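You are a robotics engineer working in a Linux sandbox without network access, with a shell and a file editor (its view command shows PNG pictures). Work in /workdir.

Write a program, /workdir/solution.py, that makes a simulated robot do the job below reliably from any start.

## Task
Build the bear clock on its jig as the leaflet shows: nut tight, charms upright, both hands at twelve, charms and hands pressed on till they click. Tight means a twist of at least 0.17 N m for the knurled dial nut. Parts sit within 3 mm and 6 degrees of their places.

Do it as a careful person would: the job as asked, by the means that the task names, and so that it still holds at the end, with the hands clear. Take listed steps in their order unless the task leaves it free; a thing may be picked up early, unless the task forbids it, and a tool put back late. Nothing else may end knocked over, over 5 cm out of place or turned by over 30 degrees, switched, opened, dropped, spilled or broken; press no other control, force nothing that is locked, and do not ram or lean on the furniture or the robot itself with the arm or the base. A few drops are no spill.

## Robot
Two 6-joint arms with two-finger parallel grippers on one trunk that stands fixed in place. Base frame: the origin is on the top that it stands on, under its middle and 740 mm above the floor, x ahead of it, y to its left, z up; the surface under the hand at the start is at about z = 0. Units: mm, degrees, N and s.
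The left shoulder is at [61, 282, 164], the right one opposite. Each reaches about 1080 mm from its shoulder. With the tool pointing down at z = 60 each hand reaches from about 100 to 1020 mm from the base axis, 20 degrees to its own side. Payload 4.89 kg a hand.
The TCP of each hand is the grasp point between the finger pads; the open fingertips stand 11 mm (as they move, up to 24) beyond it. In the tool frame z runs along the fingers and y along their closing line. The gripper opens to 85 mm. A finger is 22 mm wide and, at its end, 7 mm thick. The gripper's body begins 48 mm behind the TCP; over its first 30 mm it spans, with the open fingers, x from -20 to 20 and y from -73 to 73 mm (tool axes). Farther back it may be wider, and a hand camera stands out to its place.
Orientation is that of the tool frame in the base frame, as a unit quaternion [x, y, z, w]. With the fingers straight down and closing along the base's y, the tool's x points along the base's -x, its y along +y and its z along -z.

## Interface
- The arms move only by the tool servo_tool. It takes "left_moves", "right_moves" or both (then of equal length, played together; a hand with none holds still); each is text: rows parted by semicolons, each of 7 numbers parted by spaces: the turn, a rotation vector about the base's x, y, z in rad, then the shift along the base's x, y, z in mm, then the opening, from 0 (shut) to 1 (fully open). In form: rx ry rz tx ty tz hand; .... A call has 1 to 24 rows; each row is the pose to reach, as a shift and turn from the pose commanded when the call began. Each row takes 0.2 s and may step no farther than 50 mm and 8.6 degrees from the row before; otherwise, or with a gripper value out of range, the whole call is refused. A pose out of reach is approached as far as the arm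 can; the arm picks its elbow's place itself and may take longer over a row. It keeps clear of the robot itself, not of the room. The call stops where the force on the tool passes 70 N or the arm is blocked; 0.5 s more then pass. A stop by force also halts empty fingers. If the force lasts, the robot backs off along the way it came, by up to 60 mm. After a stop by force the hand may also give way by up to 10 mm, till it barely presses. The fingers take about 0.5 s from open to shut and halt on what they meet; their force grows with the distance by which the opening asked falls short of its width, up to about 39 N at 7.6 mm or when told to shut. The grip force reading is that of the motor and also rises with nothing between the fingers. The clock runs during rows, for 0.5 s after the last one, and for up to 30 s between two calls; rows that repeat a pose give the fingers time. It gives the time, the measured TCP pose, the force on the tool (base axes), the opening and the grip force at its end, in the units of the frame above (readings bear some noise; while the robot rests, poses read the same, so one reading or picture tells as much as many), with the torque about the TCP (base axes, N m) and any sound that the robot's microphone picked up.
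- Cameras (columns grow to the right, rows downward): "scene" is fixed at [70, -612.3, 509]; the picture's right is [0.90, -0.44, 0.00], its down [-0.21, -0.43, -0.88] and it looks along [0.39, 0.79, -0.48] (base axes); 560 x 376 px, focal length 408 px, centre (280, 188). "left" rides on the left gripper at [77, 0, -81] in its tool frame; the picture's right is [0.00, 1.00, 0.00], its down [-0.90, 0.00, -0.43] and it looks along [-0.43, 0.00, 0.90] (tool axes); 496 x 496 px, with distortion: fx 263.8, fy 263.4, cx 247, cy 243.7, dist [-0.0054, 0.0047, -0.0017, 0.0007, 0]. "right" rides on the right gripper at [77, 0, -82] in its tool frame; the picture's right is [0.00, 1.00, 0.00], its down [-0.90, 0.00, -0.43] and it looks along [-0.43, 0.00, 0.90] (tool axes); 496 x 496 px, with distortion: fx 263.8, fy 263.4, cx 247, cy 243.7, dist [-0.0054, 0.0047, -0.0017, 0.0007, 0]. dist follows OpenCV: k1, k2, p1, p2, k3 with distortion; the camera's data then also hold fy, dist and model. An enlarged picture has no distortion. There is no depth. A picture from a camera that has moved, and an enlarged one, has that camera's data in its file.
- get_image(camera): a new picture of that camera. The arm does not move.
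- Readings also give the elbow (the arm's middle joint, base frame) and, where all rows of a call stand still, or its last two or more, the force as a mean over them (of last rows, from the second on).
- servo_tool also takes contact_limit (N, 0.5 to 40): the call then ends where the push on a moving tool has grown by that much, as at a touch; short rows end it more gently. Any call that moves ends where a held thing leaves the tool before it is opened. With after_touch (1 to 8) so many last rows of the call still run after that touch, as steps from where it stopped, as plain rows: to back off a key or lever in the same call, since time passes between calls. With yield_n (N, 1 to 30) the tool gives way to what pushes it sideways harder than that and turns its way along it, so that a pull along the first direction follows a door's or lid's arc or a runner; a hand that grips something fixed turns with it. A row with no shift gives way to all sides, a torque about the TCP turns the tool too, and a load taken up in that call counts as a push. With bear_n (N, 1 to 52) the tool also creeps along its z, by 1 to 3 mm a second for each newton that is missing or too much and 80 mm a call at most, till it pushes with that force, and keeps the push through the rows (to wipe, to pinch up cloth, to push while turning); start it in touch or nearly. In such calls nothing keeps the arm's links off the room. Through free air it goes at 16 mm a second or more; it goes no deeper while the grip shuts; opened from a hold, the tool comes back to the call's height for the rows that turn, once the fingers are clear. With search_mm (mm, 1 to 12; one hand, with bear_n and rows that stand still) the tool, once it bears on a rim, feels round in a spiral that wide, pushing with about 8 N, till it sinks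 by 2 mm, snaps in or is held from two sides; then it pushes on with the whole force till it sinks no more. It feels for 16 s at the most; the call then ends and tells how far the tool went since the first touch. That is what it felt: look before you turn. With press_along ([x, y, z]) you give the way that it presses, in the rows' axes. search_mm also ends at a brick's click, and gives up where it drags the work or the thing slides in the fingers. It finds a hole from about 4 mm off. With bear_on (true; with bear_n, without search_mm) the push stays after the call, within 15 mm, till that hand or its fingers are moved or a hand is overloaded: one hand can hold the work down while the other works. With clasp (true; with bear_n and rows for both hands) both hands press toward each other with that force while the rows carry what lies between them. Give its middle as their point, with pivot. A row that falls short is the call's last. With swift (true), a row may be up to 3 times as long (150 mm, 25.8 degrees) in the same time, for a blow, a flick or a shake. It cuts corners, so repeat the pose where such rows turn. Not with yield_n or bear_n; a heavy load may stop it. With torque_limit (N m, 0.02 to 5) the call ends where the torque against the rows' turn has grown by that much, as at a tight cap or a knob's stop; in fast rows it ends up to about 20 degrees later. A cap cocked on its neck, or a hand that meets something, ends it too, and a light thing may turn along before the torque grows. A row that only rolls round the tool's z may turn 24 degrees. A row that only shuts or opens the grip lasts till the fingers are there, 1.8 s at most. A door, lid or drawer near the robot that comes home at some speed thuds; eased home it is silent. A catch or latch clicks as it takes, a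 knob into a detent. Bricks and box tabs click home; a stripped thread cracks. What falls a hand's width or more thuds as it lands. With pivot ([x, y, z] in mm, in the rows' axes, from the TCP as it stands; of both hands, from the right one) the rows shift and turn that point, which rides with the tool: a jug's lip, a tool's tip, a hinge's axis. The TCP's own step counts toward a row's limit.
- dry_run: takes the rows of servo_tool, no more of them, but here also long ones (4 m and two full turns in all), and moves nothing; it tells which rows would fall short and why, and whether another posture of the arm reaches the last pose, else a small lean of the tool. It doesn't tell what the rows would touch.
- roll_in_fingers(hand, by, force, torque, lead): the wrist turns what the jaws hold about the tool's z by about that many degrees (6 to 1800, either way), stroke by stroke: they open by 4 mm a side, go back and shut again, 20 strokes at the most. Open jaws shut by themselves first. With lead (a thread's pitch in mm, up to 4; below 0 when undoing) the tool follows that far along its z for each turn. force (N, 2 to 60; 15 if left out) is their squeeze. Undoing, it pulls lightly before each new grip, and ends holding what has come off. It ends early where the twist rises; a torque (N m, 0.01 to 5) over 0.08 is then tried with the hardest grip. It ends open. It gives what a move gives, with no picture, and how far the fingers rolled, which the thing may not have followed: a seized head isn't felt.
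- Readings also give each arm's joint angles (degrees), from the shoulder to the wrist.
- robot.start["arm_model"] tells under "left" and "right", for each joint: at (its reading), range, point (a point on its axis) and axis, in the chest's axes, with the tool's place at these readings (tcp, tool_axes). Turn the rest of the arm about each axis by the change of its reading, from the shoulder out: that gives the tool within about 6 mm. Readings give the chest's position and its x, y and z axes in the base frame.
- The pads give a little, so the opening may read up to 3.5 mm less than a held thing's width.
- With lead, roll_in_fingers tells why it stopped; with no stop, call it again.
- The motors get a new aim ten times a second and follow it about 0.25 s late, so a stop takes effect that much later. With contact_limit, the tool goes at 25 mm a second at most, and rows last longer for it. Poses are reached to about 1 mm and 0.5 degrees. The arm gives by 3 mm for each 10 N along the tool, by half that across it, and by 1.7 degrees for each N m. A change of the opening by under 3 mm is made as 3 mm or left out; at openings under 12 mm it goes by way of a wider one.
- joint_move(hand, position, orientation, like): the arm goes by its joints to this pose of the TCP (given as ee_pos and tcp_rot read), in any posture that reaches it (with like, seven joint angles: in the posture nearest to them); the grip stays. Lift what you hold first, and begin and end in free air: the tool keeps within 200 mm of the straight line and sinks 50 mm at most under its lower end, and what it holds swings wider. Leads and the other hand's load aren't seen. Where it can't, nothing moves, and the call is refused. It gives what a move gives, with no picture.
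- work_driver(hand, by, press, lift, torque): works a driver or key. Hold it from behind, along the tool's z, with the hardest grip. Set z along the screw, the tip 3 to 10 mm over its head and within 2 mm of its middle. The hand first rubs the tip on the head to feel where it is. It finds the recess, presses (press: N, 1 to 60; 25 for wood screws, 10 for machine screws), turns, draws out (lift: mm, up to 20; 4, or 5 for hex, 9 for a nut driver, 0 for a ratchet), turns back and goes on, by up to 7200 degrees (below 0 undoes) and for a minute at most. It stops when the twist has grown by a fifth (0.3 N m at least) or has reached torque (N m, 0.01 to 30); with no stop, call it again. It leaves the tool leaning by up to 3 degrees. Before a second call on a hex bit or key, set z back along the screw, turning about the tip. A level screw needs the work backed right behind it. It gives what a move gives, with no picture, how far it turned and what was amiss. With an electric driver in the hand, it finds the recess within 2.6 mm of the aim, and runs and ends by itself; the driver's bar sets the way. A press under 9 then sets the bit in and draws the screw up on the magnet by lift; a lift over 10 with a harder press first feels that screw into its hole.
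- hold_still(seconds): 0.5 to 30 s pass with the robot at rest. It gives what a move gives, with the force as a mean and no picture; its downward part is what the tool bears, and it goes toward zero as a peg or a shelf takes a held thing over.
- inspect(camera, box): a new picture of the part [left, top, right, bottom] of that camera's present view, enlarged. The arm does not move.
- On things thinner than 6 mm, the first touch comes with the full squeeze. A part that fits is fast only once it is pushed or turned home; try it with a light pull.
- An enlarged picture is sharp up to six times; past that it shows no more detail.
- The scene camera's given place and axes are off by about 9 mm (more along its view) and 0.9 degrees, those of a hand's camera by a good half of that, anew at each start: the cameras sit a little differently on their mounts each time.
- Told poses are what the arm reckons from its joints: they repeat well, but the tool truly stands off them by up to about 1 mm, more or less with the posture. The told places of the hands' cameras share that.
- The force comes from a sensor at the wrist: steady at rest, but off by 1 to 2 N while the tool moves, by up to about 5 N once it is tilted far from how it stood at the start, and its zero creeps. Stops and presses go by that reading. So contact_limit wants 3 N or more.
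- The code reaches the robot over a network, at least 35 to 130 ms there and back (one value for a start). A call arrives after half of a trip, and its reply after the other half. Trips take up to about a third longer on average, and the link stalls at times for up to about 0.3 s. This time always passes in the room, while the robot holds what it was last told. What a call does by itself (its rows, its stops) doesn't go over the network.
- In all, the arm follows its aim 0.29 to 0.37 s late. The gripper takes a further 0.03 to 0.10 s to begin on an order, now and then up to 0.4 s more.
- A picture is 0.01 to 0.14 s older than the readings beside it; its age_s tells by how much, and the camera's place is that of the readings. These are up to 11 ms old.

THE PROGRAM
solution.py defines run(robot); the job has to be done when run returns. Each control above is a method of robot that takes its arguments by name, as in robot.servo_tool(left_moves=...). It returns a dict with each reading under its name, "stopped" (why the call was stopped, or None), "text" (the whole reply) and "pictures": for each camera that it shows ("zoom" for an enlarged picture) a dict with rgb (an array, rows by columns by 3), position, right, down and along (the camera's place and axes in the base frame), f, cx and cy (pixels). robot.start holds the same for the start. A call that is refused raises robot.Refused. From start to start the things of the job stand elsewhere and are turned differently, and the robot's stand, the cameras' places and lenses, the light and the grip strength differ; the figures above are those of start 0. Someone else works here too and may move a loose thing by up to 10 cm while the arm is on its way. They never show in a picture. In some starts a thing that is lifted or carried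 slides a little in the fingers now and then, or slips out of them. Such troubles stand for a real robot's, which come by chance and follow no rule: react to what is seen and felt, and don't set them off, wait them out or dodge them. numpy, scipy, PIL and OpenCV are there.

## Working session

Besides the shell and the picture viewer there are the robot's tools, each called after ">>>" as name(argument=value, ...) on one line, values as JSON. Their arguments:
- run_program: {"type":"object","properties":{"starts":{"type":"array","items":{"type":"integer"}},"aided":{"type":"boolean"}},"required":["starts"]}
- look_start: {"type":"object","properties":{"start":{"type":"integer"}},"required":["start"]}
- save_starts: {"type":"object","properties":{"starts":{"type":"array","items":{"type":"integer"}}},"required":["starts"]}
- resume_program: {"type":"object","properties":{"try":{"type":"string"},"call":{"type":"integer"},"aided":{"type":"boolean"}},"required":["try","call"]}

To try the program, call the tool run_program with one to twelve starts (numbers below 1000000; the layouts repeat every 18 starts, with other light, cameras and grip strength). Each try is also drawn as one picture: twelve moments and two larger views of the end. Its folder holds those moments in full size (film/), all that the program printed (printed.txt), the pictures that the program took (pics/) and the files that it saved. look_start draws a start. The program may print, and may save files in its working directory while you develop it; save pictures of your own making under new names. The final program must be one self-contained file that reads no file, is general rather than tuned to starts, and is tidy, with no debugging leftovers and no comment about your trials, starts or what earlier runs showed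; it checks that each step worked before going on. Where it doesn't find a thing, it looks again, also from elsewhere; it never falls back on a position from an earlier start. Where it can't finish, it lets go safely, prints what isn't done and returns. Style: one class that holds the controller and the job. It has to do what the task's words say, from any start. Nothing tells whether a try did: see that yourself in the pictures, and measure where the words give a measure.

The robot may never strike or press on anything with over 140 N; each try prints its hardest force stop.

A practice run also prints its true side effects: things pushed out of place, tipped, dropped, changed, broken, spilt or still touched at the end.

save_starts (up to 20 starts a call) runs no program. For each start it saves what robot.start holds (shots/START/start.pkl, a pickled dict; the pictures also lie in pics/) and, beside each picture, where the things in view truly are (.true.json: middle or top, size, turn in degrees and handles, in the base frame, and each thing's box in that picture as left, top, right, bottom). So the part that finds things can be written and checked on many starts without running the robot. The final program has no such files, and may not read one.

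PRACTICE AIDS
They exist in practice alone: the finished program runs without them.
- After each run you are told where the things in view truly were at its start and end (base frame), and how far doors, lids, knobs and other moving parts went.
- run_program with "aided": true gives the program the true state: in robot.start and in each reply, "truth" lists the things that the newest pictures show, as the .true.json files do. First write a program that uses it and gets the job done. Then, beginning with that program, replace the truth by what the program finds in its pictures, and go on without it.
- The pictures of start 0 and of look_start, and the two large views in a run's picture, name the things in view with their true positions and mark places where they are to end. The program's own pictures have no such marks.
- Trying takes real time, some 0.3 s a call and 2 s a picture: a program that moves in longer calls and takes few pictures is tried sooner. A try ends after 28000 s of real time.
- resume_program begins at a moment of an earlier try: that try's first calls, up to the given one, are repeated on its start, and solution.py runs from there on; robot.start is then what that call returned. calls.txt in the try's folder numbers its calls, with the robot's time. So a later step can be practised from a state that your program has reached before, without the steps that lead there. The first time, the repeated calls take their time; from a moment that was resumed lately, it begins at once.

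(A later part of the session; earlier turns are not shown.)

```bash
cd /workdir && ls && wc -l src/*.py && cat job.sh build.py ed.py st.sh
```

```text
__pycache__
build.py
core0.py
dev.py
e_data.py
e_dry.py
e_job.py
e_survey.py
ed.py
exp.py
job.sh
last.py
lib.py
m_dial.py
m_dial2.py
m_jig.py
m_jig2.py
m_mov.py
m_mov2.py
m_nest.py
m_parts.py
m_peg.py
m_rack.py
m_rack2.py
m_shape.py
m_shape2.py
pics
runs
sheet.py
shots
solution.py
src
st.sh
start0
t_block.py
t_close.py
t_col.py
t_dbg.py
t_dry.py
t_dry2.py
t_fit.py
t_hard.py
t_hard2.py
t_hue.py
t_hue2.py
t_kin.py
t_mos.py
t_mot.py
t_re.py
t_sight.py
t_stat.py
t_stat2.py
tmp
v.py
vis0.py
  195 src/a_head.py
  197 src/b_models.py
  336 src/c_vision.py
  264 src/d_motion.py
   95 src/e_survey.py
  130 src/f_parts.py
  184 src/g_grasp.py
  165 src/h_fit.py
  146 src/i_dial.py
   81 src/j_job.py
 1793 total
#!/bin/bash
# job.sh [until [run]] : dev build of the job (first <until> steps); resumes find their state by the clock
cd /workdir; cp e_job.py tmp/e.py
echo "UNTIL=${1:-0}; RESUME='$2'" >> tmp/e.py
python3 build.py tmp/e.py
"""build.py [experiment.py] -> dev solution.py ; build.py final -> clean solution.py"""
import sys,glob,re
def source(final=False):
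    L=''.join(open(f).read() for f in sorted(glob.glob('/workdir/src/*.py'))).splitlines(True)
    return ''.join(l.replace('  #final','') for l in L if not l.rstrip().endswith('#dev' if final else '#final'))
if __name__=='__main__':
    s=source()
    if sys.argv[1]=='final': s=source(True)
    else: s+=open('/workdir/dev.py').read()+'\n'+open(sys.argv[1]).read()
    open('/workdir/solution.py','w').write(s); compile(s,'solution.py','exec'); print(len(s.splitlines()),'lines')
def sub(f,a,b):
    f='/workdir/src/'+f if '/' not in f and f[1]=='_' and f[0] in 'abcdefgh' and not __import__('os').path.exists('/workdir/'+f) else f
    s=open(f).read(); assert s.count(a)==1,(f,a,s.count(a)); open(f,'w').write(s.replace(a,b))
#!/bin/bash
# st.sh RUNPREFIX : condensed story of each run
for d in /workdir/runs/$1*; do echo "## $(basename $d): $(tail -1 $d/log.txt | cut -c1-60)"
awk '/=====/{step=$4" "$5" "$6} /RECOVER|SEARCHED|NO GRIP|TURN HOME|PRESS ON|WIGGLE|MOVE FAILED|DIAL RETRY|no route|set down/{w=$3; if(w=="set")w="relay"; if(step!=last){printf "%s%s[%s]:", (last==""?"":"; "), step,$1; last=step}; printf " %s", w} END{print ""}' $d/log.txt; done
```

```bash
cd /workdir && cat src/a_head.py src/b_models.py
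```

```text
"""Builds the bear clock: movement, dial, nut, twelve charms, hour hand, minute hand.

Lengths are in mm and angles in degrees. A pose is a 4 x 4 matrix in the base frame. In the
frame of every part, y points to twelve o'clock and z out of the face of the clock.
"""
from functools import partial
from itertools import product
from types import SimpleNamespace as Record

import cv2
import numpy as np
from scipy.spatial.transform import Rotation


# ---------------------------------------------------------------------------- geometry

def shift(x=0.0, y=0.0, z=0.0):
    pose = np.eye(4)
    pose[:3, 3] = x, y, z
    return pose


def twist(change):
    """The pose for a shift (first three numbers) and a rotation vector (last three)."""
    pose = shift(*change[:3])
    pose[:3, :3] = cv2.Rodrigues(np.radians(np.array(change[3:6], float)))[0]
    return pose


def turn(axis, angle):
    return twist([0, 0, 0, *(angle * (axis == name) for name in "xyz")])


def planar(x, y, z, yaw):
    return shift(x, y, z) @ turn("z", yaw)


def inverse(pose):
    return np.linalg.inv(pose)


def apply(pose, points):
    return np.asarray(points) @ pose[:3, :3].T + pose[:3, 3]


def unit(vectors):
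    return vectors / np.maximum(np.linalg.norm(vectors, axis=-1, keepdims=True), 1e-9)


def wrap(angle, period=360):
    return (angle + period / 2) % period - period / 2


def yaw_of(pose):
    return np.degrees(np.arctan2(pose[1, 0] - pose[0, 1], pose[0, 0] + pose[1, 1]))


def tilt_of(pose):
    return np.degrees(np.arccos(np.clip(pose[2, 2], -1, 1)))


def rotation_between(start, end):
    """The rotation vector (rad, base axes) that turns one pose into the other."""
    return Rotation.from_matrix(end[:3, :3] @ start[:3, :3].T).as_rotvec()


def apart(a, b):
    """Distance and angle between two poses."""
    return np.linalg.norm(a[:3, 3] - b[:3, 3]), np.degrees(np.linalg.norm(rotation_between(a, b)))


def between(start, end, share):
    pose = twist([0, 0, 0, *np.degrees(rotation_between(start, end)) * share]) @ start
    pose[:3, 3] = start[:3, 3] + (end[:3, 3] - start[:3, 3]) * share
    return pose


def solid(pose, half_x, half_y, low, high, rounding=0.0):
    """An obstacle: a box whose upright edges may be rounded, as far as to a cylinder."""
    return Record(into=inverse(pose @ shift(z=(low + high) / 2)), rounding=rounding,
                  half=np.array([half_x - rounding, half_y - rounding, (high - low) / 2]))


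def column(pose, radius, low, high):
    return solid(pose, radius, radius, low, high, radius)


def distance_to(body, points):
    """Signed distance of points from a solid."""
    x, y, z = np.moveaxis(np.abs(apply(body.into, points)) - body.half, -1, 0)
    side = np.hypot(np.maximum(x, 0), np.maximum(y, 0)) + np.minimum(np.maximum(x, y), 0) - body.rounding
    return np.hypot(np.maximum(side, 0), np.maximum(z, 0)) + np.minimum(np.maximum(side, z), 0)


# ---------------------------------------------------------------------------- the robot's build

SIDE = {"left": 1, "right": -1}
OTHER = {"left": "right", "right": "left"}
SHOULDER = {hand: np.array([60.0, 420.0 * side, 164.0]) for hand, side in SIDE.items()}
UPPER_ARM, FOREARM, SIDE_STEP, WRIST, TOOL = 425.0, 392.0, 134.0, 100.0, 242.0
JOINT_LOW = np.array([-165, -90, 10, -60, 25, -170])
JOINT_HIGH = np.array([165, 108, 158, 265, 155, 170])
PARKED = np.array([90.0, -22, 57, 35, 90, 0])
DOWN = np.diag([-1.0, 1, -1, 1])
FULL_OPENING = 85.0
PICTURE = 496
ROWS = 22
SELF_MARGIN = 22.0
NO_LOAD = np.zeros((0, 4))
STANDOFF = 40.0
PLAY = 10.0
RELAYED = 100


def fingertip(opening):
    """How far the fingertips stand beyond the TCP."""
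    return np.interp(opening, [15, 30, 45, 60, 85], [24, 23.5, 21.7, 18.8, 11])


def joints_for(hand, poses):
    """The six joint angles for each tool pose, elbow up; NaN where there are none."""
    poses = np.reshape(poses, (-1, 4, 4))
    side, x, z = SIDE[hand], poses[:, :3, 0], poses[:, :3, 2]
    wrist = poses[:, :3, 3] - TOOL * z - SHOULDER[hand]
    with np.errstate(invalid="ignore", divide="ignore"):
        heading = np.arctan2(wrist[:, 1], wrist[:, 0]) + side * np.arcsin(SIDE_STEP / np.hypot(*wrist[:, :2].T))
        ahead = np.stack([np.cos(heading), np.sin(heading), 0 * heading], 1)
        across = np.cross([0, 0, 1], ahead)
        link = unit(np.cross(z, across))
        out, up = ((wrist - WRIST * link) * ahead).sum(1), (wrist - WRIST * link)[:, 2]
        elbow = np.arccos((out ** 2 + up ** 2 - UPPER_ARM ** 2 - FOREARM ** 2) / (2 * UPPER_ARM * FOREARM))
        lift = np.arctan2(out, up) - np.arctan2(FOREARM * np.sin(elbow), UPPER_ARM + FOREARM * np.cos(elbow))
        joints = np.degrees(np.stack([
            -side * wrap(heading, 2 * np.pi), lift, elbow,
            lift + elbow + np.pi / 2 - np.arctan2((link * ahead).sum(1), link[:, 2]),
            np.pi / 2 + side * np.arcsin((z * across).sum(1)),
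            side * np.arctan2((np.cross(link, x) * z).sum(1), -(link * x).sum(1))], 1))
    return joints


def arm_at(hand, joints):
    """The tool poses for rows of joint angles, and spheres that cover the arm's links."""
    q, side = np.radians(np.reshape(joints, (-1, 6))).T[:, :, None], SIDE[hand]
    ahead = np.hstack([np.cos(q[0]), -side * np.sin(q[0]), 0 * q[0]])
    across = np.cross([0, 0, 1], ahead)
    upper, fore, link = (np.sin(a) * ahead + np.cos(a) * np.array([0, 0, 1])
                         for a in (q[1], q[1] + q[2], q[1] + q[2] + np.pi / 2 - q[3]))
    z = np.sin(q[4]) * np.cross(across, link) - side * np.cos(q[4]) * across
    x = -np.cos(q[5]) * link + side * np.sin(q[5]) * np.cross(z, link)
    axes = np.stack([-side * across, upper, fore, link, z], 1)
    tools = np.tile(np.eye(4), (len(z), 1, 1))
    tools[:, :3, :3] = np.stack([x, np.cross(z, x), z], 2)
    tools[:, :3, 3] = SHOULDER[hand] + np.array([SIDE_STEP, UPPER_ARM, FOREARM, WRIST, TOOL]) @ axes
    return tools, SHOULDER[hand] + LINKS[:, :5] @ axes


# Spheres on the links: steps sideways, along the upper arm, the forearm, the wrist link and the
# tool; then the radius, and the number of the link.
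LINKS = np.array(
    [[side, 0, 0, 0, 0, 63, 0] for side in (0, 40, 80, 120, 155)]
    + [[138, along, 0, 0, 0, 54, 0] for along in range(60, 400, 45)]
    + [[side, UPPER_ARM, 0, 0, 0, 62, 1] for side in (10, 55, 100, 145)]
    + [[7, UPPER_ARM, along, 0, 0, 46, 1] for along in range(70, 380, 40)]
    + [[side, UPPER_ARM, FOREARM, 0, 0, 46, 2] for side in (-10, 30, 70, 110)]
    + [[SIDE_STEP, UPPER_ARM, FOREARM, along, 0, 46, 2] for along in (-10, 30, 70)]
    + [[SIDE_STEP, UPPER_ARM, FOREARM, WRIST, along, 45, 3] for along in (-15, 20, 55, 90, 120, 145)], float)


def gripper_spheres(opening):
    """Spheres (x, y, z, radius in the tool frame) that cover the gripper and its camera."""
    pad, tip = opening / 2, fingertip(opening)
    finger = [(x, pad + y, tip, 0) for x in (-11, -5.5, 0, 5.5, 11) for y in (0, 7.5)]
    finger += [(x, pad + 3.7, tip - z, 4.2) for x in (-7.3, 0, 7.3) for z in (5, 11, 17)]
    finger += [(x, pad + 7, tip - z, 7.5) for x in (-4.5, 4.5) for z in (25, 35)]
    linkage = ((pad + 15, tip - 50), (pad / 2 + 37, tip / 2 - 58), (52 + pad / 5, -78), (pad / 2 + 10, -52), (24, -75))
    finger += [(x, y, z, 15) for x in (-7, 7) for y, z in linkage]
    camera = [(84, -9, -96, 27), (84, 9, -96, 27), (52, 0, -118, 24)]
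    return np.vstack([finger, np.array(finger) * [1, -1, 1, 1], camera])


WRIST_ON = np.searchsorted(LINKS[:, 6], 2)
PEDESTALS = [column(shift(x, y), radius, 0, top) for x, y, _ in SHOULDER.values() for radius, top in ((77, 30), (66, 105))]
MAST = [column(np.eye(4), 48, 0, 85), solid(shift(-10), 94, 40, 75, 125, 20), column(shift(-8, 0, 105) @ turn("y", -13), 28, 0, 750),
        column(shift(-8, 0, 105) @ turn("y", -13), 59, 150, 750), solid(shift(-180), 100, 90, 740, 1000)]
STANDING = np.array([(x, y, z, 76 - z / 8) for x, y, _ in SHOULDER.values() for z in (10, 50, 90)]
                    + [(0, 0, 20, 48), (0, 0, 60, 48)] + [(x, 0, 100, 40) for x in (-60, -20, 20, 55)]
                    + [(-8 - 0.23 * z, 0, 105 + z, 26) for z in range(30, 500, 30)])


def steps_between(hand, a, b, distance, angle):
    """Into how many steps a joint-space line is cut for none to pass the distance or the angle."""
    tools = arm_at(hand, np.linspace(a, b, 13))[0]
    shifts = np.linalg.norm(np.diff(tools[:, :3, 3], axis=0), axis=1)
    turns = np.degrees(Rotation.from_matrix(tools[1:, :3, :3] @ tools[:-1, :3, :3].transpose(0, 2, 1)).magnitude())
    return int(max(12 * shifts.max() / distance, 12 * turns.max() / angle, np.abs(a - b).max() / angle / 1.5)) + 1


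# ---------------------------------------------------------------------------- the kit

def ring(radius, count=24, centre=(0, 0), first=0.0):
    angles = np.radians(first + np.arange(count) * 360 / count)
    return np.c_[np.cos(angles), np.sin(angles)] * radius + centre


def rectangle(half_x, half_y, centre=(0, 0)):
    return np.array([[-half_x, -half_y], [half_x, -half_y], [half_x, half_y], [-half_x, half_y]], float) + centre


def mirrored(right_half):
    right_half = np.array(right_half, float)
    return np.vstack([right_half, right_half[-2:0:-1] * [-1, 1]])


def lifted(outline, height):
    return np.c_[outline, np.full(len(outline), height)]


def along(outline, height, count):
    """Evenly spaced points of a closed outline with its direction there: rows of six numbers."""
    closed = np.vstack([outline, outline[:1]])
    length = np.r_[0, np.cumsum(np.linalg.norm(np.diff(closed, axis=0), axis=1))]
    places = (np.arange(count) + 0.5) * length[-1] / count
    here, before, after = (np.c_[np.interp(places + step, length, closed[:, 0]), np.interp(places + step, length, closed[:, 1])]
                           for step in (0, -0.2, 0.2))
    return np.c_[lifted(here, height), lifted(unit(after - before), 0)]


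def circle(radius, height, count, centre=(0, 0)):
    return along(ring(radius, 96, centre), height, count)


def hour_mark(hour):
    """The place of a charm in the dial's frame."""
    return 86 * np.sin(np.radians(30 * hour)), 86 * np.cos(np.radians(30 * hour))


BOARD_TOP, RACK_TOP, NEST_FLOOR, POST_TOP, DIAL_TOP = 12.0, 15.0, 46.2, 61.2, 71.3
POSTS = ring(99.3, 8, first=22.5)
EAR_POSES = [turn("z", bearing) @ shift(115.9, 0, -4.5) for bearing in (48.75, 131.25)]
EARS = np.array([ear[:2, 3] for ear in EAR_POSES])
EAR_WIDTH = 54.0
DIAL_POINTS = lifted(np.vstack([ring(104, 40), ring(60, 14), [[0, 0]], *(ring(22, 8, ear) for ear in EARS)]), -4.5)
RACK_HOLES = [(56 * (across - 1.5), 56 * (row - 1), 6 - row) for across in range(4) for row in range(3)]

JIG_EDGES = np.vstack([along(rectangle(112, 112), BOARD_TOP, 64), along(rectangle(36.4, 36.4), 52, 24)]
                      + [circle(3.8, 14.3, 8, corner) for corner in rectangle(98, 98)]
                      + [circle(6.5, POST_TOP, 8, post) for post in POSTS])
FULL_WALL_EDGES = np.array([[x, y, 52, 1, 0, 0] for x in range(-10, 11, 2) for y in (-28.8, -36.4)], float)
RACK_EDGES = np.vstack([along(rectangle(112, 84), RACK_TOP, 56)] + [circle(r, RACK_TOP, 8, (x, y)) for x, y, r in RACK_HOLES])
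BLOCK_EDGES = along(rectangle(50, 50), 60, 40)
DIAL_EDGES = np.vstack(
    [[row for row in circle(108, 0, 90) if np.linalg.norm(EARS - row[:2], axis=1).min() > 30]]
    + [[row for row in circle(27, 0, 28, ear) if np.hypot(*row[:2]) > 112] for ear in EARS]
    + [circle(5 - hour % 3, 0, 12, hour_mark(hour)) for hour in range(12)]
    + [circle(13.5, 0, 16, (side * 80.2, 91.5)) for side in (1, -1)] + [circle(5.9, 0, 10, (side * 34.4, 22)) for side in (1, -1)])

# How things look from above: outlines painted in turn, 1 for their colour and -1 for its absence.
JIG_PLAN = [(rectangle(126, 126), -1), (rectangle(112, 112), 1), (rectangle(48, 48), 0), (rectangle(34, 34), -1)]
RACK_PLAN = [(rectangle(126, 98), -1), (rectangle(112, 84), 1)]
BLOCK_PLAN = [(rectangle(76, 76), -1), (rectangle(50, 50), 1)]
DIAL_PLAN = ([(ring(122, 48), -1)] + [(ring(41, 24, ear), -1) for ear in EARS] + [(ring(108, 48), 1)]
             + [(ring(27, 24, ear), 1) for ear in EARS] + [(ring(15, 24, ear * 1.05), -1) for ear in EARS]
             + [(ring(20, 24, (0, -32)), -1)])
LEAFLET_PLAN = [(rectangle(250, 18), -1), (rectangle(210, 9, (0, 9)), 1)]


# The small parts. layers: outlines with the heights between which they stand; length and area: the
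# limits of what a picture shows of the part, from any side.
STAR = np.vstack([np.array([[0.87, 15.26], [0, 16.14], [-0.87, 15.26], [-4.63, 7.71], [-5.9, 6.78]]) @ turn("z", -72 * point)[:2, :2]
                  for point in range(5)])
HEART = mirrored([[0, -12.62], [2.22, -11.76], [3.95, -10.14], [8.94, -5.19], [10.54, -3.48], [12.05, -1.67], [13.29, 0.35], [14.14, 2.55],
                  [14.51, 4.87], [14.37, 7.24], [13.17, 9.23], [11.5, 10.83], [9.59, 12.06], [7.26, 12.11], [5.04, 11.47], [3.19, 10.19],
                  [1.83, 8.26], [0, 6.74]]) - [0, 0.45]
BEAR = mirrored([[0, -13.2], [4.28, -13.42], [6.47, -13.28], [8.64, -12.72], [10.67, -11.83], [12.51, -10.63], [14.07, -9.07], [15.09, -7.16],
                 [15.73, -5.1], [16.04, -2.97], [15.83, -0.9], [15.15, 1.14], [14.9, 3.3], [15.86, 5.2], [16.01, 7.3], [15.63, 9.35],
                 [14.47, 11.03], [12.78, 11.84], [11.01, 12.11], [9.3, 11.53], [7.83, 10.09], [6.55, 8.22], [4.21, 8.38], [0, 8.92]]) + [0, 1.75]
BEAR_FACE = np.vstack([along(ring(1, 48) * [4.84, 3.85] + [0, -4.22], 17.25, 28)] + [circle(1.67, 17.25, 12, (x, 9.32)) for x in (-11.54, 11.54)])
HOUR_BLADE = mirrored([[0, 6], [2.9, 6], [5.45, 35.9], [0, 49.6]])
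MINUTE_BLADE = mirrored([[0, 6], [2.85, 6], [3.88, 55], [0, 68.2]])


# Where a part is taken on the pads: how far behind their tips, and how far aside of their middle.
BITES = ((5, 0), (3.2, 0), (1.5, 0), (3.5, 5), (3.5, -5), (2.2, 8.3), (2.2, -8.3))


def grips_on(outline, height, directions):
    """Ways to grip a part by an outline: the tool's pose on it, the width, the pitch and a cost."""
    grips = []
    for direction in directions:
        points = along(outline, 0, 400)[:, :2] @ turn("z", direction)[:2, :2]
        across, depth = points[np.abs(points[:, 0]) <= 11].T
        near, far = across[depth < depth.min() + 0.6], across[depth > depth.max() - 0.6]
        skew = max(0.0, near.min() - far.max(), far.min() - near.max())
        cost = skew + 2.5 * (max(np.ptp(near), np.ptp(far)) < 8)
        centred = turn("z", direction) @ shift(0, (depth.min() + depth.max()) / 2, height)
        for pitch, (bite, aside) in product(range(-130, 131, 10), BITES) if skew < 6 else ():
            pose = centred @ turn("y", pitch) @ DOWN @ shift(aside, 0, bite - fingertip(np.ptp(depth)))
            grips.append(Record(pose=pose, width=np.ptp(depth), pitch=pitch, aside=aside, cost=cost + (5 - bite + abs(aside)) / 2))
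    return grips


def shape_of(layers, spacing=1.0):
    edges = []
    for outline, low, high in layers:
        count = int(np.linalg.norm(outline - np.roll(outline, 1, 0), axis=1).sum() / spacing)
        edges += [along(outline, low, count), along(outline, high, count)]
        edges += [[[x, y, z, 0, 0, 1] for x, y in outline] for z in np.arange(low + 0.7, high, 1.4 * spacing)]
    return Record(layers=layers, edges=np.vstack(edges))


def part_model(layers, length, area, directions=range(0, 360, 6), peg=0.0, period=360, front=(), details=()):
    corners = np.vstack([lifted(outline, z) for outline, *heights in layers for z in heights])
    middle = np.array([0, 0, np.mean(layers[0][1:])])
    return Record(**vars(shape_of(layers, 1.6 if length[1] > 50 else 1.0)), length=length, area=area, period=period,
                  corners=corners, middle=middle, hull=np.vstack([corners, lifted(ring(peg, 8), 0)]),
                  front=np.reshape(front, (-1, 6)), back=circle(peg, 0, 40)[:40 if peg else 0],
                  details=[shape_of(layers, 0.7) for layers in details], grips=grips_on(layers[0][0], middle[2], directions))


def rounded_square(half, radius):
    return np.vstack([ring(radius, 12, corner, 180 + 90 * index)[:4] for index, corner in enumerate(rectangle(half - radius, half - radius))])


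SPINDLE = [(ring(5, 16), 23.3, 33.7), (ring(3.1, 12), 33.7, 45.1), (ring(1.5, 8), 45.1, 53.2)]
ACROSS_BLADE = (66, 78, 90, 102, 114, 246, 258, 270, 282, 294)
KINDS = {
    "movement": part_model([(rounded_square(28, 3), 2.9, 14.2), (rectangle(10.2, 11.7, (0, 37.7)), 3, 4), *SPINDLE],
                           (55, 115), (1500, 6500), (90, 270), details=[SPINDLE]),
    "nut": part_model([(ring(12.35, 36), 0.6, 9.2)], (19, 36), (180, 800), range(0, 360, 15), period=1,
                      front=np.vstack([circle(5.29, 10, 40), circle(11.5, 10, 60)])),
    "bear": part_model([(BEAR, 7.85, 16.3)], (22, 48), (220, 1400), peg=4.8, front=BEAR_FACE),
    "heart": part_model([(HEART, 7.85, 16.3)], (20, 44), (200, 1200), peg=3.8),
    "star": part_model([(STAR, 7.85, 16.3)], (20, 44), (200, 1200), peg=2.8, period=72),
    "hour hand": part_model([(ring(7.97, 28), 0, 9), (HOUR_BLADE, 0.2, 2.7)], (38, 70), (250, 850), ACROSS_BLADE,
                            front=np.vstack([circle(3.05, 9, 20), circle(7.97, 9, 28)])),
    "minute hand": part_model([(ring(7.96, 28), 0, 10.8), (MINUTE_BLADE, 0.2, 2.7)], (45, 92), (250, 950), ACROSS_BLADE,
                              front=circle(7.95, 10.8, 28))}

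# How far above its seat a part first meets what it goes on.
ENTRY = {"movement": 6.0, "nut": 22.5, "bear": 7.5, "heart": 7.5, "star": 7.5, "hour hand": 16.5, "minute hand": 8.0}
THREAD, NUT_TORQUE = 5.7, 0.25
CLICKING = ("bear", "heart", "star", "hour hand", "minute hand")


def ear_grips():
    """Ways to grip the dial across an ear, the best first.

    In a deep grip the rim rests on the edges of the fingers. A dial that lies flat allows only a
    shallow grip, in which it swings as on a hinge.
    """
    return [Record(ear=ear, hinged=bite < 5,
                   pose=ear @ turn("y", pitch) @ shift(outward) @ turn("z", flip) @ DOWN @ shift(z=bite - fingertip(EAR_WIDTH)))
            for pitch, outward, bite in ((25, 2.1, 13.5), (12, 0.1, 13.0), (0, -1.4, 12.0), (0, 3.6, 4.3))
            for flip in (0, 180) for ear in EAR_POSES]


def at_ear(grip, change):
    """A change that is given in the frame of the gripped ear, as one of the dial."""
    return grip.ear @ change @ inverse(grip.ear)


# Ways of the ear of a dial that swings: up from lying, about the far rim; and down from hanging to
# above its seat, with its back on the far posts.
RAISING = [shift(*apply(turn("y", -angle), [224, 0, 0]) - [224, 0, 0]) for angle in range(4, 89, 4)]
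LAYING = [shift(-245, 0, 255), shift(-240, 0, 190)] + [shift(*apply(turn("y", -angle), [215.5 - angle / 3.65, 0, 4.5]) - [217.4, 0, 5.6])
                                                      for angle in range(88, 27, -4)]


def jig_solids(pose):
    walls = [solid(pose, 40, 40, 0, NEST_FLOOR - 0.5)] + [solid(pose @ shift(x, y), 11.5, 11.5, 0, 52) for x, y in rectangle(25, 25)]
    return [solid(pose, 112, 112, 0, BOARD_TOP)] + walls + [column(pose @ shift(x, y), 7.5, 0, POST_TOP) for x, y in POSTS]


def dial_solids(pose):
    return [column(pose, 108, -9, 0)] + [column(pose @ shift(x, y), 27, -9, 0) for x, y in EARS]


def leaflet_solids(pose):
    """The leaning sheet and its stand, from the middle of the sheet's foot."""
    return [solid(pose @ turn("x", -27) @ shift(y=40), 215, 45, -20, 302), solid(pose @ shift(y=160), 215, 40, 0, 265)]


def walls(ahead, right, left):
    """Solids that fence the arms in."""
    return [solid(shift(ahead + 500), 500, 3000, 0, 2000), solid(shift(y=min(right, -800) - 500), 3000, 500, 0, 2000),
            solid(shift(y=max(left, 800) + 500), 3000, 500, 0, 2000)]


def unexplored(right, left):
    """Room left for what may stand on a stretch of the bench: low things in front, leaflets behind."""
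    return [solid(shift(1000 + start, (right + left) / 2), 1000, (left - right) / 2, 0, top)
            for start, top in ((-200, 85), (300, 160), (560, 275))]
```

```bash
cd /workdir && cat src/c_vision.py
```

```text
# ---------------------------------------------------------------------------- pictures

def camera_pose(shown):
    left, _, right = np.linalg.svd(np.array([shown["right"], shown["down"], shown["along"]], float).T)
    pose = shift(*shown["position"])
    pose[:3, :3] = left @ right
    return pose


def project(picture, points, camera=None):
    camera = picture.camera if camera is None else camera
    seen = (np.asarray(points) - camera[:3, 3]) @ camera[:3, :3]
    return seen[..., :2] / np.maximum(seen[..., 2:], 1e-3) * picture.focal + picture.centre


def rays(picture, pixels):
    pixels = (np.asarray(pixels, float) - picture.centre) / picture.focal
    return unit(np.concatenate([pixels, np.ones_like(pixels[..., :1])], -1) @ picture.camera[:3, :3].T)


def on_plane(picture, pixels, height):
    lines, eye = rays(picture, pixels), picture.camera[:3, 3]
    return eye + lines * (height - eye[2]) / np.minimum(lines[..., 2:], -1e-3)


def log_colours(rgb, blur=0.8):
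    """Per pixel: log of red over green, log of green over blue, and log of the brightness."""
    smooth = cv2.GaussianBlur(np.asarray(rgb, np.float32), (0, 0), blur) + 4
    red, green, blue = np.moveaxis(np.log(smooth), 2, 0)
    return np.dstack([red - green, green - blue, np.log(smooth.mean(2))])


def table_tint(images):
    """The commonest wooden hue in the images: the table, against which colours are judged."""
    hues = np.vstack([log_colours(rgb)[::8, ::8, :2].reshape(-1, 2) for rgb in images])
    tint = np.array([0.25, 0.27])
    for radius in (0.2, 0.12, 0.08, 0.05, 0.05):
        near = np.linalg.norm(hues - tint, axis=1) < radius
        tint = hues[near].mean(0) if near.any() else tint
    return tint


def colours(rgb, tint):
    """Redness, yellowness and brightness, all zero on the bare table."""
    logs = log_colours(rgb) - np.r_[tint, 0].astype(np.float32)
    table = np.hypot(logs[..., 0], logs[..., 1]) < 0.08
    logs[..., 2] -= np.median(logs[..., 2][table]) if table.mean() > 0.03 else 4.8
    return logs


def ramp(values, zero, one):
    return np.clip((values - zero) / (one - zero), 0, 1)


def sample(image, pixels, outside=0):
    pixels = np.asarray(pixels, np.float32)
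    return cv2.remap(image, pixels.reshape(len(pixels), -1, 2), None, cv2.INTER_LINEAR,
                     borderValue=(outside,) * 4).reshape(pixels.shape[:-1] + image.shape[2:])


def paint(mask, pixels, value=1):
    cv2.fillPoly(mask, [np.round(np.clip(pixels, -4000, 4000) * 8).astype(np.int32)], value, shift=3)


def robot_mask(picture):
    """1 where the picture may show the robot itself."""
    mask = np.zeros((PICTURE, PICTURE), np.uint8)
    pad, tip = picture.opening / 2, fingertip(picture.opening)
    for side in (1, -1):
        corners = [(x, side * y, z) for x in (-11.5, 11.5) for y in (pad - 0.3, pad + 8) for z in (tip + 0.5, tip - 40)]
        paint(mask, cv2.convexHull(project(picture, apply(picture.tool, corners)).astype(np.float32))[:, 0])
    hand = gripper_spheres(picture.opening)[:-3]
    spheres = [np.c_[apply(picture.tool, hand[:, :3]), hand[:, 3]][hand[:, 3] > 5], STANDING]
    spheres += [np.c_[arm_at(name, joints)[1][0], LINKS[:, 5] + 3][:WRIST_ON] for name, joints in picture.joints.items()]
    for *centre, radius in np.vstack(spheres):
        line = np.array(centre) - picture.camera[:3, 3]
        if line @ picture.camera[:3, 2] > 1.2 * radius:
            across = unit(np.cross(line, picture.camera[:3, 0]))
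            paint(mask, project(picture, centre + ring(1.04 * radius, 16) @ [across, unit(np.cross(line, across))]))
    return mask


# ---------------------------------------------------------------------------- finding large things

CELL = 4.0


def pale_wood(picture):
    return ramp(picture.colours[..., 1] - picture.colours[..., 0], 0.05, 0.12)


def dark_wood(picture):
    red, yellow, bright = np.moveaxis(picture.colours, 2, 0)
    return ramp(red + yellow, 0.06, 0.18) * ramp(yellow - red, 0.14, 0.09) * ramp(bright, -0.7, -0.4)


def paper(picture):
    red, yellow, bright = np.moveaxis(picture.colours, 2, 0)
    return ramp(red, -0.07, -0.13) * ramp(red, -0.45, -0.35) * ramp(bright, 0.0, 0.2)


def match_plan(pictures, colour, plan, height, yaws, avoid=()):
    """Where a plan fits best on the pictures as seen from above: (agreement up to 1, pose)."""
    xs, ys = np.arange(-60, 860, CELL), np.arange(-1100, 1400, CELL)
    cells = np.stack([*np.meshgrid(xs, ys), np.full((len(ys), len(xs)), height)], 2)
    total, weight = np.zeros((2, len(ys), len(xs)), np.float32)
    for picture in pictures:
        pixels, free = project(picture, cells), 1 - picture.robot.astype(np.float32)
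        total += sample(cv2.blur((2 * colour(picture) - 1).astype(np.float32) * free, (3, 3)), pixels)
        weight += sample(free, pixels)
    mosaic = total / np.maximum(weight, 1)
    allowed = np.ones(mosaic.shape, np.float32)
    for pose, radius in avoid:
        allowed[np.linalg.norm(cells[..., :2] - pose[:2, 3], axis=2) < radius] = 0
    half = int(np.linalg.norm(np.vstack([outline for outline, _ in plan]), axis=1).max() / CELL) + 1
    best = 0.0, np.eye(4)
    for yaw in yaws:
        template = np.zeros((2 * half + 1, 2 * half + 1), np.float32)
        for outline, value in plan:
            paint(template, outline @ turn("z", yaw)[:2, :2].T / CELL + half, value)
        template /= 2 * np.where(template > 0, (template > 0).sum(), (template < 0).sum())
        _, score, _, (across, down) = cv2.minMaxLoc(cv2.filter2D(mosaic, -1, template, borderType=cv2.BORDER_CONSTANT) * allowed)
        if score > best[0]:
            best = score, planar(xs[across], ys[down], 0, yaw)
    return best


# ---------------------------------------------------------------------------- fitting poses

FLAT, FREE = [0, 1, 5], [0, 1, 2, 3, 4, 5]


def find_edges(picture, field, edges, pose, camera, reach):
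    """Looks across each projected edge point for the nearest strong step in the field.

    In a field of one channel only a step from inside to outside counts. Returns the points in
    view, the pixel found for each, the edge's normal there, and whether there was a step.
    """
    pixels = project(picture, apply(pose, edges[:, :3]), camera)
    tangents = unit(project(picture, apply(pose, edges[:, :3] + 0.1 * edges[:, 3:]), camera) - pixels)
    normals = tangents[:, ::-1] * [-1, 1]
    steps = np.arange(-int(reach) - 3, int(reach) + 4.0)
    lines = pixels[:, None] + steps[:, None] * normals[:, None]
    profile = sum(sample(field, lines + offset * tangents[:, None]) for offset in (-1.5, 0, 1.5)) / 3
    slope = profile[:, :-2] - profile[:, 2:]
    if field.ndim == 3:
        slope = np.linalg.norm(slope, axis=2) / np.clip(0.4 * profile.mean((1, 2)), 22, 50)[:, None]
    steps = steps[1:-1]
    peak = np.argmax((slope * np.exp(-0.5 * (steps / reach) ** 2))[:, 1:-1], 1) + 1
    before, at, after = (slope[np.arange(len(peak)), peak + k] for k in (-1, 0, 1))
    found = (at >= np.maximum(before, after)) & (at > 0.12)
    offsets = steps[peak] + found * 0.5 * (before - after) / np.minimum(before - 2 * at + after, -1e-6)
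    free = sample(picture.robot, lines[:, [len(steps) // 2 - 2, len(steps) // 2 + 4]], 1).max(1) == 0
    return edges[free, :3], (pixels + normals * offsets[:, None])[free], normals[free], found[free]


def fit_pose(pictures, pose, evidence, reaches, free=FREE, calibrate=False, slack=None):
    """Moves a model till its edges lie on those in the pictures.

    evidence(picture, pose) gives the field to search and the model's edges; reaches are the search
    widths (mm), round by round; free names the freedoms, in the model's frame, and slack how far
    they are expected to be off. With calibrate, the camera's error is fitted too. Of several
    pictures each may shift a little, as the arm does not quite stand where it reckons.
    Returns the pose, the share of the edge points that agree, and the camera's error.
    """
    change = np.zeros(12 + 2 * len(pictures))
    free = list(free) + list(range(6, 12)) * calibrate + list(range(12, len(change))) * (len(pictures) > 1)
    stiffness = np.r_[np.full(6, 1e3) if slack is None else slack, [10] * 3, [1] * 3, np.full(2 * len(pictures), 0.25)][free] ** -2.0

    def camera_of(index):
        return pictures[index].camera @ twist(change[6:12]) @ shift(*change[12 + 2 * index:14 + 2 * index])

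    def misses(index, grain, points, pixels, normals):
        """How far points miss their edges, and how that changes with each freedom."""
        picture, model, camera = pictures[index], pose @ twist(change[:6]), camera_of(index)
        seen = apply(inverse(camera) @ model, points)
        flat = seen[:, :2] / seen[:, 2:]
        pull = np.c_[normals, -(normals * flat).sum(1)] * picture.focal / seen[:, 2:]
        push = pull @ camera[:3, :3].T @ model[:3, :3]
        slopes = np.zeros((len(points), len(change)))
        slopes[:, :12] = np.c_[push, np.radians(np.cross(points, push)), -pull, -np.radians(np.cross(seen, pull))]
        slopes[:, 12 + 2 * index:14 + 2 * index] = -pull[:, :2]
        return np.c_[slopes[:, free], ((flat * picture.focal + picture.centre - pixels) * normals).sum(1)] / grain

    agreement = 0.0
    for reach in reaches:
        now, matches, count = pose @ twist(change[:6]), [], 0
        for index, picture in enumerate(pictures):
            scale = picture.focal / np.linalg.norm(now[:3, 3] - picture.camera[:3, 3])
            field, edges = evidence(picture, now)
            if len(edges):
                *match, found = find_edges(picture, field, edges, now, camera_of(index), max(2.0, reach * scale))
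                matches.append((index, max(1.0, 0.3 * scale), *(part[found] for part in match)))
                count += len(found)
        if sum(len(match[2]) for match in matches) < 12:
            return pose, 0.0, np.eye(4)
        for softness in (2.0, 1.4, 1.0, 1.0, 1.0):
            table = np.vstack([misses(*match) for match in matches])
            slopes, miss = table[:, :-1], table[:, -1]
            weighted = slopes.T / (1 + (miss / (softness * max(0.5, reach / 2))) ** 2)
            change[free] -= np.linalg.solve(weighted @ slopes + np.diag(stiffness), weighted @ miss + stiffness * change[free])
        agreement = (np.abs(miss) < 1.2).sum() / count
    return pose @ twist(change[:6]), agreement, twist(change[6:12])


def printed(edges):
    """Evidence for a model whose edges show as any change of colour."""
    return lambda picture, pose: (picture.smooth, edges)


def search(pictures, colour, plan, edges, height, yaws, avoid=(), free=FLAT, calibrate=False):
    """Tries the likeliest places of a large thing against its edges: (merit up to 2, pose)."""
    avoid, best = list(avoid), (0.0, np.eye(4))
    for _ in range(3):
        score, pose = match_plan(pictures, colour, plan, height, yaws, avoid)
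        avoid.append((pose, 120))
        pose = shift(z=height * (free == FREE)) @ pose
        pose, agreement, _ = fit_pose(pictures, pose, printed(edges), [14, 9, 6, 4, 3, 2], free, calibrate)
        if agreement > 0.35 and score + agreement > best[0]:
            best = score + agreement, pose
        if best[0] > 1.25:
            break
    return best


# ---------------------------------------------------------------------------- finding small parts

def membership(picture, kind):
    """How far each pixel has the colour of a kind of part, or, for "other", of anything but wood."""
    red, yellow, bright = np.moveaxis(picture.colours, 2, 0)
    brown = ramp(red - 0.5 * yellow, 0.06, 0.15) * ramp(bright, -1.7, -1.2)
    shaded_brass = ramp(yellow - 1.2 * np.abs(red), 0.25, 0.4)
    shaded_pink = ramp(red - 2 * yellow, 0.35, 0.6) * ramp(red, 0.9, 0.7) * ramp(red, 0.1, 0.2)
    red, yellow = np.exp(red + 0.2) - 1, 1 - np.exp(-yellow - 0.25)
    brass = np.maximum(ramp(yellow - 0.9 * red, 0.22, 0.32), shaded_brass)
    grey = ramp(np.hypot(red, yellow), 0.19, 0.09)
    return {"bear": lambda: brown * ramp(yellow - 0.15 * red, 0.0, 0.04),
            "heart": lambda: np.maximum(ramp(red, 0.08, 0.2) * ramp(-yellow - 0.1 * red, -0.04, 0.04), shaded_pink),
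            "star": lambda: ramp(-red, 0.0, 0.1) * ramp(-yellow, 0.0, 0.12),
            "nut": lambda: brass,
            "minute hand": lambda: ramp(red, 0.3, 0.55) * ramp(np.abs(yellow / np.maximum(red, 0.1)), 0.2, 0.1),
            "hour hand": lambda: grey * ramp(bright, 0.35, 0.15),
            "movement": lambda: np.maximum(grey, brass),
            "other": lambda: np.max([brown, brass, grey, ramp(-red, 0.0, 0.1)], 0)}[kind]().astype(np.float32)


def blobs(picture, kind, depth):
    """Outlines (pixels) of the patches of a kind's colour, for things about depth mm from the camera."""
    grain = picture.focal / depth
    soft = cv2.GaussianBlur(membership(picture, kind) * (1 - picture.robot), (0, 0), 0.6 * grain)
    brush = cv2.getStructuringElement(cv2.MORPH_ELLIPSE, (2 * int(1.2 * grain + 0.5) + 1,) * 2)
    mask = cv2.morphologyEx((soft > 0.5).astype(np.uint8), cv2.MORPH_CLOSE, brush)
    outlines = []
    for outline in cv2.findContours(mask, cv2.RETR_EXTERNAL, cv2.CHAIN_APPROX_NONE)[0]:
        left, top, width, height = cv2.boundingRect(outline)
        if 2.2 * mask[top:top + height, left:left + width].sum() > cv2.contourArea(outline) > 60 * grain ** 2:
            outlines.append(outline[:, 0].astype(np.float32))
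    return outlines


def silhouette(picture, layers, pose):
    mask = np.zeros((PICTURE, PICTURE), np.uint8)
    for outline, *heights in layers:
        bottom, top = (project(picture, apply(pose, lifted(outline, z))) for z in heights)
        for face in [bottom, top, *np.stack([bottom, top, np.roll(top, 1, 0), np.roll(bottom, 1, 0)], 1)]:
            paint(mask, face, 255)
    return mask


def contour_edges(picture, shape, pose):
    """The edge points of a shape that form its contour in the picture, each with the outside on its left."""
    pixels = project(picture, apply(pose, shape.edges[:, :3]))
    normals = unit(project(picture, apply(pose, shape.edges[:, :3] + 0.1 * shape.edges[:, 3:])) - pixels)[:, ::-1] * [-1, 1]
    behind, ahead = sample(silhouette(picture, shape.layers, pose), pixels[:, None] + np.array([[-1.6], [1.6]]) * normals[:, None]).T / 255
    return np.c_[shape.edges[:, :3], shape.edges[:, 3:] * np.sign(behind - ahead)[:, None]][np.abs(behind - ahead) > 0.6]


def fit_part(pictures, kind, pose, slack, axes=np.eye(4), by_colour=False):
    """Fits a part to the edges in the pictures; returns its pose and a merit up to 1.

    slack tells how far it may be off, along and about the axes. by_colour first draws a rough pose
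    on to the patch of the part's colour, and counts the colour in the merit.
    """
    model, centring = KINDS[kind], shift(*KINDS[kind].middle)
    centring[:3, :3] = pose[:3, :3].T @ axes[:3, :3]
    back = inverse(centring)

    def centred(edges):
        return np.c_[apply(back, edges[:, :3]), edges[:, 3:] @ centring[:3, :3]]

    def coloured(picture, now):
        if kind not in picture.fields:
            picture.fields[kind] = cv2.GaussianBlur(membership(picture, kind), (0, 0), 1.2)
        return picture.fields[kind], centred(contour_edges(picture, model, now @ back))

    def sharp(picture, now):
        facing = apply(inverse(now @ back), picture.camera[:3, 3])[2] > model.middle[2]
        edges = [contour_edges(picture, shape, now @ back) for shape in [model] + model.details * int(facing)]
        return picture.smooth, centred(np.vstack(edges + [model.front if facing else model.back]))

    now = pose @ centring
    if by_colour:
        now = fit_pose(pictures, now, coloured, (4, 2.5, 1.5), slack=np.divide(slack, [1, 1, 1, 20, 20, 1]))[0]
    now, merit, _ = fit_pose(pictures, now, sharp, (3.0, 2.0, 1.5, 0.9, 0.6, 0.4)[by_colour:], slack=slack)
    if by_colour:
        shown = np.concatenate([picture.fields[kind][silhouette(picture, model.layers, now @ back) > 0] for picture in pictures])
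        merit *= ramp(shown.sum() / max(1, len(shown)), 0.1, 0.45)
    return now @ back, merit


def attitudes(period):
    """Rotations that cover all ways in which a part can lie."""
    leans = [(0, 1), (15, 6), (31, 12), (46, 16), (68, 16), (90, 20), (115, 14), (140, 10), (165, 4), (180, 1)]
    return Rotation.from_euler("ZXZ", [(bearing, lean, yaw - bearing) for lean, count in leans[:6 if period == 1 else None]
                                       for bearing in np.arange(count) * 360 / count for yaw in range(0, period, 12)], degrees=True).as_matrix()


def guess_poses(views, kind, near):
    """Poses of a part with how badly its hull then misses the patches (mm); views are (picture, outline)."""
    directions, reaches = [], []
    for picture, outline in views:
        eye = picture.camera[:3, 3]
        sight = unit(near - eye)
        across = unit(np.cross(sight, picture.camera[:3, 0]))
        lines = rays(picture, outline)
        directions.append(ring(1, 24) @ [across, np.cross(sight, across)])
        reaches.append(((eye + lines * ((near - eye) @ sight) / (lines @ sight)[:, None] - near) @ directions[-1].T).max(0))
    directions, model = np.vstack(directions), KINDS[kind]
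    turns = attitudes(model.period)
    missing = np.concatenate(reaches) - (model.corners - model.middle).dot(np.einsum("nij,ki->njk", turns, directions)).max(0)
    offsets = missing @ np.linalg.pinv(directions, 0.05).T
    poses = np.tile(np.eye(4), (len(turns), 1, 1))
    poses[:, :3, :3], poses[:, :3, 3] = turns, near + offsets - turns @ model.middle
    return poses, np.abs(missing - offsets @ directions.T).mean(1)
```

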